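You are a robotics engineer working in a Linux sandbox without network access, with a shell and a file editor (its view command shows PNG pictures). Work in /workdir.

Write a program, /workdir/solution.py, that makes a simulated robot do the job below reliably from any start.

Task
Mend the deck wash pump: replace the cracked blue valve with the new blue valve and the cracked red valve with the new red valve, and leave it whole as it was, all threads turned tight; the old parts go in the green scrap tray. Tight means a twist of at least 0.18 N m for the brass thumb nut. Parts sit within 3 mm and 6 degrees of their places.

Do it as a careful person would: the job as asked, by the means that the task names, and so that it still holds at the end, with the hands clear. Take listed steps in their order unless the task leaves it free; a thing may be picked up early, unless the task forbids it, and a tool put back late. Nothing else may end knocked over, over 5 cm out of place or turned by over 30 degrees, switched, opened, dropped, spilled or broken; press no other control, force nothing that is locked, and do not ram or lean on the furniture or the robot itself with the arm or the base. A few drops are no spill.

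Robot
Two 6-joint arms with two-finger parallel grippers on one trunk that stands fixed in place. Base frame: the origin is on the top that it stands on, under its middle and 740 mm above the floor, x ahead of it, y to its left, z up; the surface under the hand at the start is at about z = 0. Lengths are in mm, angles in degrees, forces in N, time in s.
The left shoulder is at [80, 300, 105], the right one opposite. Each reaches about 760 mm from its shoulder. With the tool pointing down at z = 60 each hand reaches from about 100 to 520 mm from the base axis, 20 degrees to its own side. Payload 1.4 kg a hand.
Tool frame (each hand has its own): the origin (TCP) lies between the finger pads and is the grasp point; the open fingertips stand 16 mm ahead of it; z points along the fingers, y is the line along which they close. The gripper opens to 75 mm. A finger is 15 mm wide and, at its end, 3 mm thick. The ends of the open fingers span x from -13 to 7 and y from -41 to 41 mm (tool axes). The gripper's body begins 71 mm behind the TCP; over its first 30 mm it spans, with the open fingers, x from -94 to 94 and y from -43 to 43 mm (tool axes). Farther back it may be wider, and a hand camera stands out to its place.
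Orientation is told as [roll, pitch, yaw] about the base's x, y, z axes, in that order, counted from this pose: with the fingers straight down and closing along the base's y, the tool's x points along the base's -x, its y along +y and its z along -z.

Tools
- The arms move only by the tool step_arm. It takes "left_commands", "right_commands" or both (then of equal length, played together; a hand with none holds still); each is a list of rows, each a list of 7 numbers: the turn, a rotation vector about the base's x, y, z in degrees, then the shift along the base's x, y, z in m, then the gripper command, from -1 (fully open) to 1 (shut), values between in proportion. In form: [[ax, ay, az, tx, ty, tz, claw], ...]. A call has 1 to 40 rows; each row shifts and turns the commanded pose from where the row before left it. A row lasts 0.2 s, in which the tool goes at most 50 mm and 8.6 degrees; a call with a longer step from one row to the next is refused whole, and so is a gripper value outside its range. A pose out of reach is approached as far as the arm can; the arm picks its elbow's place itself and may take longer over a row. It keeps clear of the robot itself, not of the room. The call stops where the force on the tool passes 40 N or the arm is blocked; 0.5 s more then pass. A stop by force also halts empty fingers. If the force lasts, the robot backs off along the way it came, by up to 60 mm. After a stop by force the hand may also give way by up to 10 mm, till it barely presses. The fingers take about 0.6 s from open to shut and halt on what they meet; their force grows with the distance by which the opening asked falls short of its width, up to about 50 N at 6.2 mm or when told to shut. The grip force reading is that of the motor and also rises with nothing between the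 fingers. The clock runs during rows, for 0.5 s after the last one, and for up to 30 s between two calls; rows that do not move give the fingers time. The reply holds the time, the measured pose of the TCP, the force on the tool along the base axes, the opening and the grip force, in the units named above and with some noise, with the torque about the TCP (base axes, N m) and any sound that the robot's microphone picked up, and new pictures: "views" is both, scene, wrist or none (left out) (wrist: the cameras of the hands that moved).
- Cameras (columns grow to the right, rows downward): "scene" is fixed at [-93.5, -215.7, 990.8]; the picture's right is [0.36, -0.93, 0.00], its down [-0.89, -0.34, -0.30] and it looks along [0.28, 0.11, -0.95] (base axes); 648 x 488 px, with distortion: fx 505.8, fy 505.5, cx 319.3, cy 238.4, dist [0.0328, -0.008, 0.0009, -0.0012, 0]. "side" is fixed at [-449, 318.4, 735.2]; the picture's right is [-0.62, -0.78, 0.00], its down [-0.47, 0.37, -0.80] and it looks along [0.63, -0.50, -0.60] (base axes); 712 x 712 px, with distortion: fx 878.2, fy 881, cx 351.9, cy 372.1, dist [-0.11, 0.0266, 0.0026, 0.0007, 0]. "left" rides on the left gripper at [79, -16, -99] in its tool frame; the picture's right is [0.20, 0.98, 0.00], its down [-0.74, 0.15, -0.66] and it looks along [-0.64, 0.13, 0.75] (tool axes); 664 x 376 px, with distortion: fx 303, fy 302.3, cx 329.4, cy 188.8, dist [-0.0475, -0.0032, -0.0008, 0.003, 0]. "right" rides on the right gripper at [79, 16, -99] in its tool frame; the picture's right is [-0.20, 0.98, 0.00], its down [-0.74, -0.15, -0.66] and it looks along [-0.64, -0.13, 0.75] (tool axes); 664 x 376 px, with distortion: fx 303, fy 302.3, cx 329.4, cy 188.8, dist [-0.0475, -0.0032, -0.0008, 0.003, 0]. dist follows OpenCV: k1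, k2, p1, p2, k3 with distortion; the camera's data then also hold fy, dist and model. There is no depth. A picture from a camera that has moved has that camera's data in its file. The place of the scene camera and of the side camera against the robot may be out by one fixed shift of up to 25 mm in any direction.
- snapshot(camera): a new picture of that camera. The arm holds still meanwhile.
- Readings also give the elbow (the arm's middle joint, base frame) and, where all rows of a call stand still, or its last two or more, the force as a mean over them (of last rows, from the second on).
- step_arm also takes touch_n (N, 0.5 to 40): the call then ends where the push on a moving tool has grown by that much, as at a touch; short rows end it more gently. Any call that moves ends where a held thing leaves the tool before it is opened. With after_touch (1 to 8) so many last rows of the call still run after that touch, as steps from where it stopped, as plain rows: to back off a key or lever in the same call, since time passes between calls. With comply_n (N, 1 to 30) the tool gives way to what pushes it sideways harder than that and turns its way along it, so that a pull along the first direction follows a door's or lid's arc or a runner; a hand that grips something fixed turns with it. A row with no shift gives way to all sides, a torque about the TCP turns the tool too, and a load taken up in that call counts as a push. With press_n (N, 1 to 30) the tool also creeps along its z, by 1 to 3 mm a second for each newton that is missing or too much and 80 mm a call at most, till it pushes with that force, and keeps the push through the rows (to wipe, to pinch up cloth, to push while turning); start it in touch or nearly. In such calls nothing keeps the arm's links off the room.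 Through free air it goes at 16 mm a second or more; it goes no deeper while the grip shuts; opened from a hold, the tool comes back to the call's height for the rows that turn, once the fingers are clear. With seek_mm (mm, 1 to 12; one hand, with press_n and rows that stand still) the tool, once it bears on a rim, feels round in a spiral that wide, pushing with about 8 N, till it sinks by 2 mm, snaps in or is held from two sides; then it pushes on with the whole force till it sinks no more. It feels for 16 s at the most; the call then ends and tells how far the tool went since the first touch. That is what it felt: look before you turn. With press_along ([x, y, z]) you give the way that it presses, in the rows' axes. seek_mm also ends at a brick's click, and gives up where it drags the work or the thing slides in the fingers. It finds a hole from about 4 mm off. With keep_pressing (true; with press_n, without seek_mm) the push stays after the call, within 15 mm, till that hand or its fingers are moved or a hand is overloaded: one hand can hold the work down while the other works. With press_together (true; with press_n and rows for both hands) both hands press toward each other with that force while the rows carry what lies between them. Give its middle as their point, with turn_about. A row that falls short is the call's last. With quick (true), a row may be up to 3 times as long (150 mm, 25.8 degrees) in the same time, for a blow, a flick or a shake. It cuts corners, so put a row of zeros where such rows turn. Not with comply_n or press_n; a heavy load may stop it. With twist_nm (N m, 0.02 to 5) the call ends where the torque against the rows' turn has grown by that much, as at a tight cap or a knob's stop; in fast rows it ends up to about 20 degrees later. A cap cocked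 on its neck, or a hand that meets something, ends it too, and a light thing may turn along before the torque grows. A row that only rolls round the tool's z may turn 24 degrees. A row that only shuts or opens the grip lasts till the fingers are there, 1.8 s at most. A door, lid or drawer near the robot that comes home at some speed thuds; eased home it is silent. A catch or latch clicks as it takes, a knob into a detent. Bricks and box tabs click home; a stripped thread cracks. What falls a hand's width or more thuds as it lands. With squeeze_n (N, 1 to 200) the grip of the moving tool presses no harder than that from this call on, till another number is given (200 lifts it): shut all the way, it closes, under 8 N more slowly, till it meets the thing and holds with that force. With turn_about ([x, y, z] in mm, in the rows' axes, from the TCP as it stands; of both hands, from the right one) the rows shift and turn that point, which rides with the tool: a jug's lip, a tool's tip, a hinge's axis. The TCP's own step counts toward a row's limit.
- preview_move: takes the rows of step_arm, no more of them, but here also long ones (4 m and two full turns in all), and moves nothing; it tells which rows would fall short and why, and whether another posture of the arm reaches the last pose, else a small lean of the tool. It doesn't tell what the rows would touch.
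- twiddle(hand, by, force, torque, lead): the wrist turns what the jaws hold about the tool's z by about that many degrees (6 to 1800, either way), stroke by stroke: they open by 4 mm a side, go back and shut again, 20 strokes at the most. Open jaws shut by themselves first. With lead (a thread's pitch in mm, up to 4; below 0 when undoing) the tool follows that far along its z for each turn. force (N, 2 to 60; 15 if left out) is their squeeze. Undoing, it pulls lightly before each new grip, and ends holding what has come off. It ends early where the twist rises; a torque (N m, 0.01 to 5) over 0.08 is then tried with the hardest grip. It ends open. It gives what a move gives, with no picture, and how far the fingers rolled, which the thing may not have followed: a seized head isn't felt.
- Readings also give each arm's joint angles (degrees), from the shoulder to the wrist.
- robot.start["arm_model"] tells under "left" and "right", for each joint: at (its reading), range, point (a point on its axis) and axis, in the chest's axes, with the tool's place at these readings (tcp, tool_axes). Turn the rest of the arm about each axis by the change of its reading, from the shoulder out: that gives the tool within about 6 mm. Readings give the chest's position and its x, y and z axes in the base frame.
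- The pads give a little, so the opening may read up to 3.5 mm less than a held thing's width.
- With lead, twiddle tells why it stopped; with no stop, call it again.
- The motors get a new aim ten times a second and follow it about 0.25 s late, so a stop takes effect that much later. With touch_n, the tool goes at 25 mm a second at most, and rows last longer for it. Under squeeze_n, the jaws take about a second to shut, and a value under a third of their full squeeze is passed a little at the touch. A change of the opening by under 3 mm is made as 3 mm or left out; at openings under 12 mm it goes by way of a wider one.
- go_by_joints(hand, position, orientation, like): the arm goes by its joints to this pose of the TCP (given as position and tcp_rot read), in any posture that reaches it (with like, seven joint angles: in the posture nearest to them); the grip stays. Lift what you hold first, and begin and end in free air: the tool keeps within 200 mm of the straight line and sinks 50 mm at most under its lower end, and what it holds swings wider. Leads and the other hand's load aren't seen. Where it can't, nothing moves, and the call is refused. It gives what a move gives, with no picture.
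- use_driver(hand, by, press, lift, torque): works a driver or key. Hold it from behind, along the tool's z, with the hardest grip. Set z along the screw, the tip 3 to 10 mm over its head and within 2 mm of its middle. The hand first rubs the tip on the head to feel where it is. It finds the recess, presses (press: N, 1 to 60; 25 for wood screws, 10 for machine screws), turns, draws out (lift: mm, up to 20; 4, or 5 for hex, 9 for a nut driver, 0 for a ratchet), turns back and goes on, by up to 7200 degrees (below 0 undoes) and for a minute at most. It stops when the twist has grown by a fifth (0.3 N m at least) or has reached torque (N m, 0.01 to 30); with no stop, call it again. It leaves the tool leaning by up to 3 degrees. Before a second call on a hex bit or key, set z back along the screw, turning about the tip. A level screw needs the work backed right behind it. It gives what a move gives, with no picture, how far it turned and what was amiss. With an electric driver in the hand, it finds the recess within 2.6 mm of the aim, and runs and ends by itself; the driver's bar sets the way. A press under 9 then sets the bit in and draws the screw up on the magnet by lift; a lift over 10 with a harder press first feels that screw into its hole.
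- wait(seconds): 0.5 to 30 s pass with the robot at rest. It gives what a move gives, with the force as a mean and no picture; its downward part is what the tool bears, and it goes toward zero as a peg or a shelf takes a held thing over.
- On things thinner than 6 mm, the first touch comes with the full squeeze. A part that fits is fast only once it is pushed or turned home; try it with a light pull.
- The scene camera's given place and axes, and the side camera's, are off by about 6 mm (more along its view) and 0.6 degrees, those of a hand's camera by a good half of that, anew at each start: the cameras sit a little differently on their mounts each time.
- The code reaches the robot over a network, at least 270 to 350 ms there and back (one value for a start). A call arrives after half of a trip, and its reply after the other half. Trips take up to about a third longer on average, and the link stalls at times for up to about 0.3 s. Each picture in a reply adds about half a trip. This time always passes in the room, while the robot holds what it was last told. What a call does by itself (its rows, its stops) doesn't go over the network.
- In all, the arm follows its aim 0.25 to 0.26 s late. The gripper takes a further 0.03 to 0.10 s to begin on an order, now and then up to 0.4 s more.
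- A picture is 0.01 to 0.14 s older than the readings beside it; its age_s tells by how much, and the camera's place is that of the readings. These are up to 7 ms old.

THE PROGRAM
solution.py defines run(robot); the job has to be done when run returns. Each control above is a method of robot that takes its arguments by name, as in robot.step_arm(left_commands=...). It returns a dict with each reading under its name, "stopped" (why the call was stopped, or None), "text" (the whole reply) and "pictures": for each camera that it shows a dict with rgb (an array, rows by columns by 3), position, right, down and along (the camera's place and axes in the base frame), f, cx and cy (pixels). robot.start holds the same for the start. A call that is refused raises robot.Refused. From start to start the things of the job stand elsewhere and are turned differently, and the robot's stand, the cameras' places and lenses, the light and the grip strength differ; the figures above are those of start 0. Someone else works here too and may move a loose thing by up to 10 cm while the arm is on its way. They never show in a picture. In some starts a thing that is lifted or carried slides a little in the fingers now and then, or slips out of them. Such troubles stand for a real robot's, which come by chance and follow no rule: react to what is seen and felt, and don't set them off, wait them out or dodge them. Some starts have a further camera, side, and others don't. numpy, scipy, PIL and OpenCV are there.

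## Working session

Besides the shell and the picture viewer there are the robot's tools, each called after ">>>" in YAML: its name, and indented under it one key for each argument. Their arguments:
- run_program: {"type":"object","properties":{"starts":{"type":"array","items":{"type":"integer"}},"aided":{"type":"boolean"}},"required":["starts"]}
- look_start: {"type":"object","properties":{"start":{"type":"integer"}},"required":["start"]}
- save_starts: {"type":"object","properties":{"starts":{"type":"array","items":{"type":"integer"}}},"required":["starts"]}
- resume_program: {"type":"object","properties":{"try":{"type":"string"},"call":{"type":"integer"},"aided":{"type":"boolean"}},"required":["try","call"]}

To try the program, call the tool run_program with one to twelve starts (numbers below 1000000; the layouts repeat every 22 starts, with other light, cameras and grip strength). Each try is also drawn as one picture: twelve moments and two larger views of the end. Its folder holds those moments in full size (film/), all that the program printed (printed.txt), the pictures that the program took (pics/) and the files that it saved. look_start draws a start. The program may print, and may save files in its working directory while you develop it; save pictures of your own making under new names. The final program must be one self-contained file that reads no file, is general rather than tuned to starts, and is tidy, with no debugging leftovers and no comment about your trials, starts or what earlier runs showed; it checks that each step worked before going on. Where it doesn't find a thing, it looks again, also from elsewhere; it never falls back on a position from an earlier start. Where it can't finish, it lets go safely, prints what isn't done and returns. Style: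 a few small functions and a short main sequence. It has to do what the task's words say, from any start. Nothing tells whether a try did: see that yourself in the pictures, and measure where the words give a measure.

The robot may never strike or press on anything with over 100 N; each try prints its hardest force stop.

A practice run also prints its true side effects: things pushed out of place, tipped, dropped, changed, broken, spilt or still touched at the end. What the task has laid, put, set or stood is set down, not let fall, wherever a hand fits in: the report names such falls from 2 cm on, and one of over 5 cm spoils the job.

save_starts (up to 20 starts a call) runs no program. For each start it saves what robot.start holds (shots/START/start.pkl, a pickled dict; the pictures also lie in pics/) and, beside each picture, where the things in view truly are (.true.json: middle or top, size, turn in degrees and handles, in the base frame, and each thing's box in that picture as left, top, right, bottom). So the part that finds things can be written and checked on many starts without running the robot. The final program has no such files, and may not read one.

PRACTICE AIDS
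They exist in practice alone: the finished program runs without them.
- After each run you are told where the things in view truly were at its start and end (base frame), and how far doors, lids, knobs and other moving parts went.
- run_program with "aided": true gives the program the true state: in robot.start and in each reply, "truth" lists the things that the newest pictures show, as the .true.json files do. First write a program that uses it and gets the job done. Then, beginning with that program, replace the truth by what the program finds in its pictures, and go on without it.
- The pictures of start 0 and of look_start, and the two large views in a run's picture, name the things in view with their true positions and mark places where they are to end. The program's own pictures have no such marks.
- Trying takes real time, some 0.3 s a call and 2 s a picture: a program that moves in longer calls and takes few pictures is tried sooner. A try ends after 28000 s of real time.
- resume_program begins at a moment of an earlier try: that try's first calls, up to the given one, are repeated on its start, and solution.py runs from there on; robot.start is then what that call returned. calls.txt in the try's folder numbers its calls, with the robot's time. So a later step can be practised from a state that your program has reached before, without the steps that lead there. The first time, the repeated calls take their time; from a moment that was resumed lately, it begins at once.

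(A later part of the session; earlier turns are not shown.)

View /workdir/view/m.png

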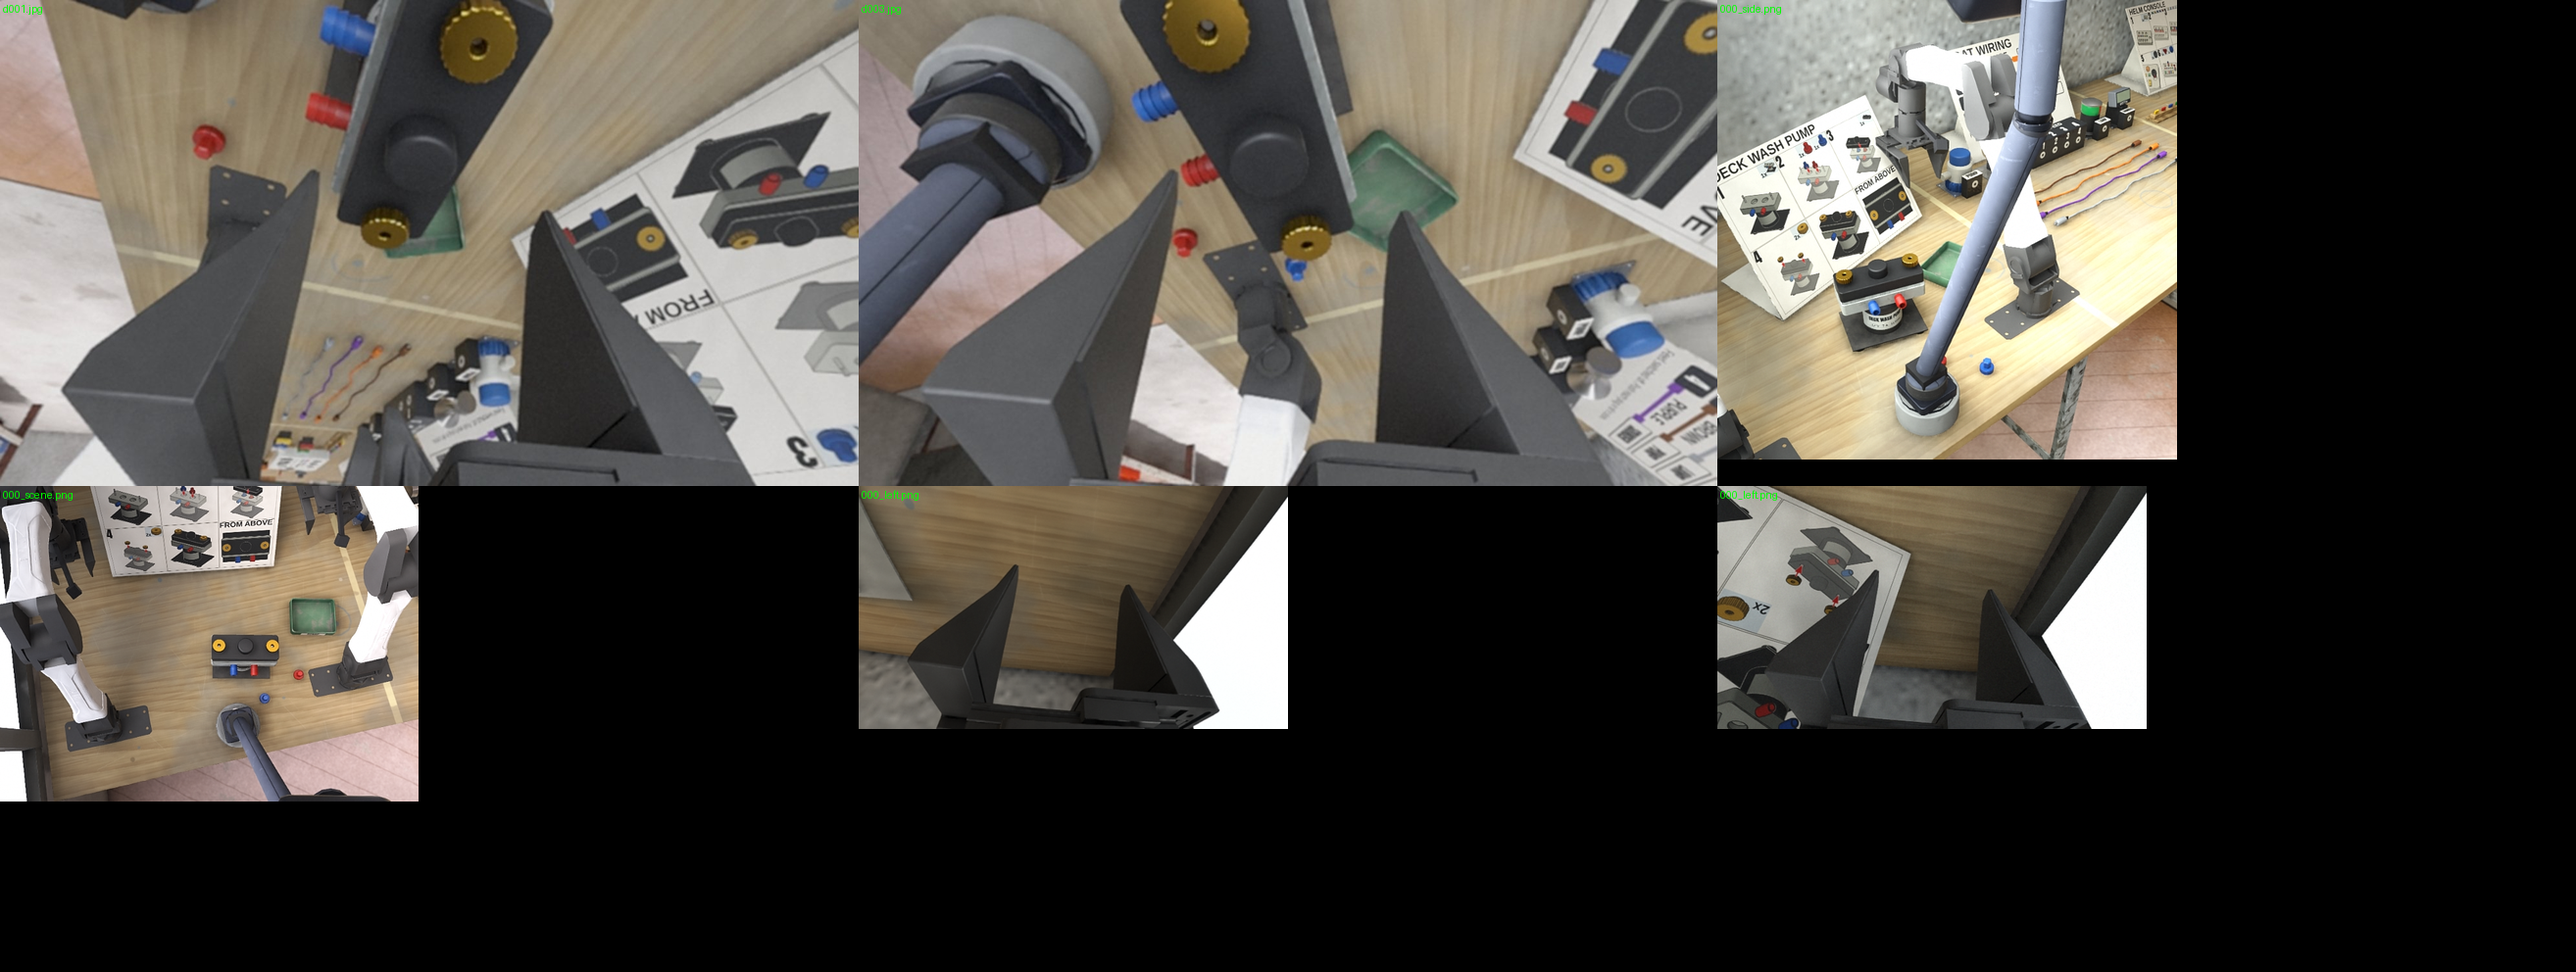

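```bash
cd /workdir; wc -l dev/[a-h]_*.py dev/dbg.py dev/head.py; cat solution.py; cat dev/head.py dev/dbg.py; cat dev/a_geo.py dev/b_model.py
```

```text
  163 dev/a_geo.py
   44 dev/b_model.py
  184 dev/c_view.py
   24 dev/d_find.py
  114 dev/e_cal.py
  249 dev/f_arm.py
  355 dev/g_bench.py
  372 dev/h_job.py
   47 dev/dbg.py
    1 dev/head.py
 1553 total
exec(open('/workdir/dev/head.py').read())
def run(robot):
    dev_run(robot,plan=lambda b:steps(b)[:2]+[(park,b.right,v) for v in b.new])
for f in('a_geo','b_model','c_view','d_find','e_cal','f_arm','g_bench','h_job','dbg'): exec(compile(open(f'/workdir/dev/{f}.py').read(),f,'exec'))
import sys; sys.path.insert(0,'/workdir/dev')
import lib,pickle,os,time,traceback
np.set_printoptions(precision=2,suppress=True,linewidth=200)
LOG=open('out.txt','w',buffering=1); NCALL=[0]; NPIC=[0]; T0=time.time(); TRUTH=[None]
def log(*a): print(*a,file=LOG)
class Rec:
    def __init__(s,robot): s.r=robot; s.start=robot.start; s.Refused=robot.Refused; s.f=open('log.pkl','wb'); s.put('start',{},robot.start)
    def put(s,n,k,r): pickle.dump((n,k,r),s.f); s.f.flush()
    def __getattr__(s,n):
        def f(**k):
            r=getattr(s.r,n)(**k); s.put(n,k,r); NCALL[0]+=1
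            if r.get('truth') and n=='snapshot': TRUTH[0]=r['truth']
            h=k.get('hand') or ('left' if 'left_commands' in k else 'right'); o={a:b for a,b in k.items() if 'commands' not in a and a!='hand'}
            if n=='preview_move':
                if 'short' in r['text']: log(f"  #{NCALL[0]} preview {len(k[h+'_commands'])}",r['text'][22:150])
            elif n!='snapshot' and h+'_position' in r: log(f"  #{NCALL[0]} {n[:4]} {h[0]} {len(k.get(h+'_commands',[]))} {o or ''} t{r['time_s']} p{r[h+'_position']} F{r[h+'_ft_force']} Mz {r[h+'_wrist_torque'][2]} w{r[h+'_grip_width']}",lib.extra(r).replace('the force on the tool changed by as much as was asked; the commanded pose now lies on the row\'s line, as far along as the tool got','TOUCH')[:330])
            return r
        return f
def DEBUG(view,text,*items,thing=None,pose=None,marks=None):
    if thing is not None and TRUTH[0]:
        c=apply(pose,(0,0,thing.height/2)); t=[t for t in TRUTH[0] if thing.name in t['name'] and 'centre' in t]
        if t: t=min(t,key=lambda t:norm(t['centre']-c)); text+=f" true {t['centre']} y{t['yaw']:.0f} t{t['tilt']} err {(c-t['centre']).round(1)}"
    NPIC[0]+=1; log(f'[d{NPIC[0]:03d} #{NCALL[0]}]',text); os.makedirs('dbg',exist_ok=True); s=2
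    im=cv2.resize((255*(view.rgb/255.)**.75).astype(np.uint8),None,fx=s,fy=s,interpolation=cv2.INTER_CUBIC)
    dot=lambda u,v,c,r=10: cv2.circle(im,(int(round(((u+.5)*s-.5)*16)),int(round(((v+.5)*s-.5)*16))),r,c,-1,cv2.LINE_AA,4)
    for k,(sh,po) in enumerate(items[:1]):
        for u,v in view.contour(sh,po,items[1:])[1]: dot(u,v,(0,255,0))
    if marks:
        for (u,v),ok in zip(view.project(marks[0]),marks[1]): dot(u,v,(0,200,0) if ok else (255,0,0),30)
    cv2.imwrite(f'dbg/d{NPIC[0]:03d}.jpg',im[...,::-1],[cv2.IMWRITE_JPEG_QUALITY,85])
def keep(b,k):
    C={id(None):None,id(b.pump):'pump',id(b.tray):'tray',id(b.left):'left',id(b.right):'right'}
    pickle.dump(dict(step=k,reply={a:v for a,v in b.reply.items() if a!='pictures'},call=NCALL[0],time=b.reply['time_s'],cal=(b.calibration.values,b.calibration.covariance),model=b.reply['arm_model'],arms=[(a.opening,a.goal) for a in b.arms],bare=b.bare,
        things=[(C[id(t.carrier)],t.local,t.last,t.grip and tuple(t.grip)) for t in b.things]),open(f'state{k}.pkl','wb')); log('KEEP',k,'at call',NCALL[0],'t',b.reply['time_s'],'real',round(time.time()-T0),'cpu',round(time.process_time()))
def restore(path,robot):
    d=pickle.load(open(path,'rb')); robot.start={**d.get('reply',{}),**robot.start,'arm_model':d['model']}; b=Bench(robot); b.calibration.values,b.calibration.covariance=d['cal']; b.bare=d['bare']
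    for a,(o,g) in zip(b.arms,d['arms']): a.opening,a.goal=o,g
    b.reply={**d.get('reply',{}),**b.reply}
    for t,(c,l,la,g) in zip(b.things,d['things']): t.carrier,t.local,t.last,t.grip=c and getattr(b,c),l,la,g and Grip(*g)
    return b,d['step']
def dev_run(robot,state=None,last=99,plan=None):
    robot=Rec(robot); b,first=restore(state,robot) if state else (Bench(robot),0)
    try:
        for k,s in list(enumerate((plan or steps)(b)))[first:last]:
            keep(b,k); log('STEP',k,s[0].__name__,s[-1].name if len(s)>2 else ''); persist(*s)
        keep(b,k+1); print('done')
    except Exception: log(traceback.format_exc()); print('FAILED step',k,traceback.format_exc()[-150:])
import contextlib
import functools
import itertools
from collections import Counter, namedtuple

import cv2
import numpy as np
from scipy.optimize import least_squares
from scipy.spatial import ConvexHull
from scipy.spatial.transform import Rotation

# ---------------------------------------------------------------- poses

inv, norm = np.linalg.inv, np.linalg.norm
UP = np.array([0.0, 0.0, 1.0])
TOOL_DOWN = np.diag([-1.0, 1.0, -1.0, 1.0])


def pose_of(position=(0, 0, 0), rotation=np.eye(3)):
    pose = np.eye(4)
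    pose[:3, :3], pose[:3, 3] = rotation, position
    return pose


def shift(x=0, y=0, z=0):
    return pose_of((x, y, z))


def turn(x=0, y=0, z=0):
    return pose_of(rotation=Rotation.from_rotvec((x, y, z), degrees=True).as_matrix())


def from_twist(twist):
    """The pose for a rotation vector (degrees) followed by a shift (mm)."""
    return shift(*twist[3:]) @ turn(*twist[:3])


def to_twist(pose):
    turns = Rotation.from_matrix(pose[..., :3, :3].reshape(-1, 3, 3)).as_rotvec(degrees=True)
    return np.concatenate([turns.reshape(pose[..., :3, 3].shape), pose[..., :3, 3]], -1)


def apply(pose, points):
    return np.asarray(points, float) @ pose[:3, :3].T + pose[:3, 3]


def heading(vector):
    return np.degrees(np.arctan2(vector[1], vector[0]))


def wrap(angle, period=360):
    return (angle + period / 2) % period - period / 2


def yaw_of(pose):
    return heading(pose[:, 1]) - 90


def tilt(pose):
    return np.degrees(np.arccos(np.clip(pose[2, 2], -1, 1)))


def spread(*sigmas):
    return np.diag(np.square(np.array(sigmas, float)))


# ---------------------------------------------------------------- shapes

def prism(half_x, half_y, radius, z0, z1, bevel=0.0):
    """The corners of an upright box with rounded vertical edges and a bevelled top."""
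    steps = 8 if radius > 4 else 5
    angles = np.radians((np.arange(4 * steps) + 0.5) * 90 / steps)
    ring = np.c_[np.cos(angles), np.sin(angles)]
    core = np.sign(ring) * (half_x - radius, half_y - radius)
    levels = [(radius, z0)] + [(radius - bevel * (1 - np.cos(a)), z1 - bevel * (1 - np.sin(a)))
                               for a in np.radians([0, 30, 60, 90] if bevel else [0])]
    return np.vstack([np.c_[core + ring * r, np.full(len(ring), z)] for r, z in levels])


def cylinder(radius, z0, z1, bevel=0.0):
    return prism(radius, radius, radius, z0, z1, bevel)


def hexagon(radius, z0, z1):
    angles = np.radians(np.arange(6) * 60)
    return np.array([(radius * np.cos(a), radius * np.sin(a), z) for a in angles for z in (z0, z1)])


def box(xs, ys, zs):
    return np.array([(x, y, z) for x in xs for y in ys for z in zs], float)


def segment_distance(points, start, end):
    way = end - start
    along = np.clip(((points - start) * way).sum(-1) / (way * way).sum(-1), 0, 1)
    return norm(points - start - along[..., None] * way, axis=-1)


class Shape:
    """Convex solids, with points along their edges and along rings drawn on their level faces."""

    def __init__(self, solids, rings=(), plain=(), seamless=False):
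        self.corners = [np.array(s, float) for s in [*solids, *plain]]
        hulls = [ConvexHull(c) for c in self.corners]
        self.planes = [np.unique(h.equations.round(4), axis=0) for h in hulls]
        edges = [(*h.points[np.delete(h.simplices[i], k)], h.equations[i, :3], h.equations[j, :3], False)
                 for h in hulls[:len(solids)] for i, near in enumerate(h.neighbors) for k, j in enumerate(near)
                 if j > i and h.equations[i, :3] @ h.equations[j, :3] < 0.99999]
        seams = Counter(corner for c in self.corners for corner in set(map(tuple, c)))
        edges = [e for e in edges
                 if not (seamless and e[0][2] == e[1][2] and seams[tuple(e[0])] > 1 and seams[tuple(e[1])] > 1)]
        for x, y, z, radius in rings:
            ring = cylinder(radius, z, z) + (x, y, 0)
            facing = UP if z > 0 else -UP
            edges += [(a, b, facing, facing, True) for a, b in zip(ring[:len(ring) // 2], np.roll(ring[:len(ring) // 2], 1, 0))]
        rows = []
        for a, b, first, second, marked in edges:
            count = int(np.ceil(norm(b - a) / 2))
            sharp = marked or (first @ second < 0.6 and not seamless)
            rows += [np.r_[a + (b - a) * (i + 0.5) / count, (b - a) / count, first, second, sharp] for i in range(count)]
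        self.rows = np.array(rows).reshape(-1, 13)

    def outline(self, eye):
        """The edge points, and their steps along the edge, that face an eye at this place."""
        sight = eye - self.rows[:, :3]
        first, second = ((sight * self.rows[:, k:k + 3]).sum(1) > 0 for k in (6, 9))
        rows = self.rows[(first != second) | (first & (self.rows[:, 12] > 0))]
        return rows[:, :3], rows[:, 3:6]

    def hides(self, points, eye, margin):
        """Which points the solids, grown by the margin, hide from the eye."""
        hidden = np.zeros(len(points), bool)
        for planes in self.planes:
            start = points @ planes[:, :3].T + planes[:, 3] - margin
            rate = (eye - points) @ planes[:, :3].T + 1e-9
            crossing = -start / rate
            enter = np.where(rate < 0, crossing, 0).max(1, initial=0)
            hidden |= enter < np.where(rate > 0, crossing, 1).min(1, initial=1)
        return hidden

    def gaps(self, points):
        """For each row of points, about how near it comes to each solid."""
        gaps = []
        for corners, planes in zip(self.corners, self.planes):
            gap = np.maximum(corners.min(0) - points, points - corners.max(0)).max(-1)
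            near = gap < 25
            gap[near] = np.maximum(gap[near], (points[near] @ planes[:, :3].T + planes[:, 3]).max(-1))
            gaps.append(gap.min(-1))
        return gaps

    def skin(self):
        """Points spread over the solids' surfaces, the closer the nearer they are to the origin."""
        points = []
        for hull in map(ConvexHull, self.corners):
            for a, b, c in hull.points[hull.simplices]:
                count = int(max(norm(b - a), norm(c - a), norm(c - b)) / 5) + 1
                points += [a + ((b - a) * i + (c - a) * j) / count for i in range(count + 1) for j in range(count + 1 - i)]
        points = np.vstack([*self.corners, points])
        cells = np.select([norm(points, axis=1) < 32, norm(points, axis=1) < 75], [5, 10], 20)[:, None]
        return points[np.unique(np.c_[points // cells, cells], axis=0, return_index=True)[1]]


# ---------------------------------------------------------------- the things, each in its own frame (mm)

STUD_X, STUD_TOP, SEAT_X, SEAT_FLOOR, BODY_TOP, HEAD_TOP = 58.0, 129.0, 23.0, 90.0, 100.0, 122.0
PORT_X, PORT_Y, PORT_Z, NUT_HEIGHT, TRAY_FLOOR = 23.0, -46.0, 88.6, 15.3, 4.0
ENDS = (-STUD_X, STUD_X)
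BODY_SOLIDS = [prism(73.9, 34.05, 6.2, 77, BODY_TOP), prism(69.5, 52.1, 0.3, 8.4, 8.6), cylinder(34.2, 8.6, 77),
               *[apply(shift(x, 0, PORT_Z) @ turn(x=90), cylinder(7.6, 34, 56.8)) for x in (-PORT_X, PORT_X)]]
HEAD_SOLIDS = [prism(73.85, 27.85, 6, 0, 22), cylinder(16.7, 22, 40, bevel=1.5)]
CLOSED_SOLIDS = BODY_SOLIDS + [solid + (0, 0, BODY_TOP) for solid in HEAD_SOLIDS]

NUT = Shape([cylinder(13.55, 6, NUT_HEIGHT), cylinder(7.5, 0, 6)], rings=[(0, 0, NUT_HEIGHT, 3.46), (0, 0, 0, 3.46)])
VALVE = Shape([cylinder(12.2, 1.4, 9.6), hexagon(7.15, 9.6, 24.2)])
HEAD = Shape(HEAD_SOLIDS, rings=[(x, 0, 22, 3.46) for x in ENDS])
TRAY = Shape([prism(55, 44.7, 5.5, 0, 25)])
TRAY_WALLS = Shape([], plain=[box(xs, ys, (0, 25)) for s in (-1, 1)
                              for xs, ys in (((-55, 55), (40 * s, 45 * s)), ((50 * s, 55 * s), (-45, 45)))])
OPEN_PUMP = Shape(BODY_SOLIDS + [cylinder(2.8, BODY_TOP, STUD_TOP) + (x, 0, 0) for x in ENDS],
                  rings=[(x, 0, BODY_TOP, 13.26) for x in (-SEAT_X, SEAT_X)])
CLOSED_PUMP = Shape(CLOSED_SOLIDS)
WHOLE_PUMP = Shape(CLOSED_SOLIDS + [NUT.corners[0] + (x, 0, HEAD_TOP) for x in ENDS],
                   rings=[(x, 0, HEAD_TOP + NUT_HEIGHT, 3.46) for x in ENDS])

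# ---------------------------------------------------------------- the robot's own shape

OPEN, FINGER_END = 75.0, 16.0
# A finger's cross sections in the tool frame: z, near x, far x, inner y, outer y.
FINGER = [(14.4, 6.2, -4.7, 0, 2.7), (0, 6.3, -17.7, 0, 5.3), (-12.5, 6.5, -29, 0.8, 7.4), (-48, 6.5, -61, 3, 22)]
WRIST = Shape([], plain=[cylinder(31, -250, -75) + (-44, 0, 0), box((74, 98), (-28, 28), (-118, -94))])
POLE_AXIS = np.array([(0.0, 0, 105), (-190, 0, 700)])
POLE = Shape([], plain=[cylinder(48, 0, 42), cylinder(30, 42, 105), np.vstack([cylinder(18, 0, 0) + end for end in POLE_AXIS])])


@functools.lru_cache(None)
def fingers(opening):
    """The gripper at this opening, in the tool frame."""
    solids, plain = [], [box((-94, 10), (-52, 52), (-80, -63))]
    for side in (-1, 1):
        cuts = [[(x, side * (y + opening / 2), z) for x, y in ((near, inner), (near, outer), (far, inner), (far, inner + 1))]
                for z, near, far, inner, outer in FINGER]
        solids += [a + b for a, b in zip(cuts, cuts[1:])]
        plain.append(box((7, -90), side * (np.array([3, 24]) + opening / 2), (-48, -70)))
    return Shape(solids, plain=plain, seamless=True)
```

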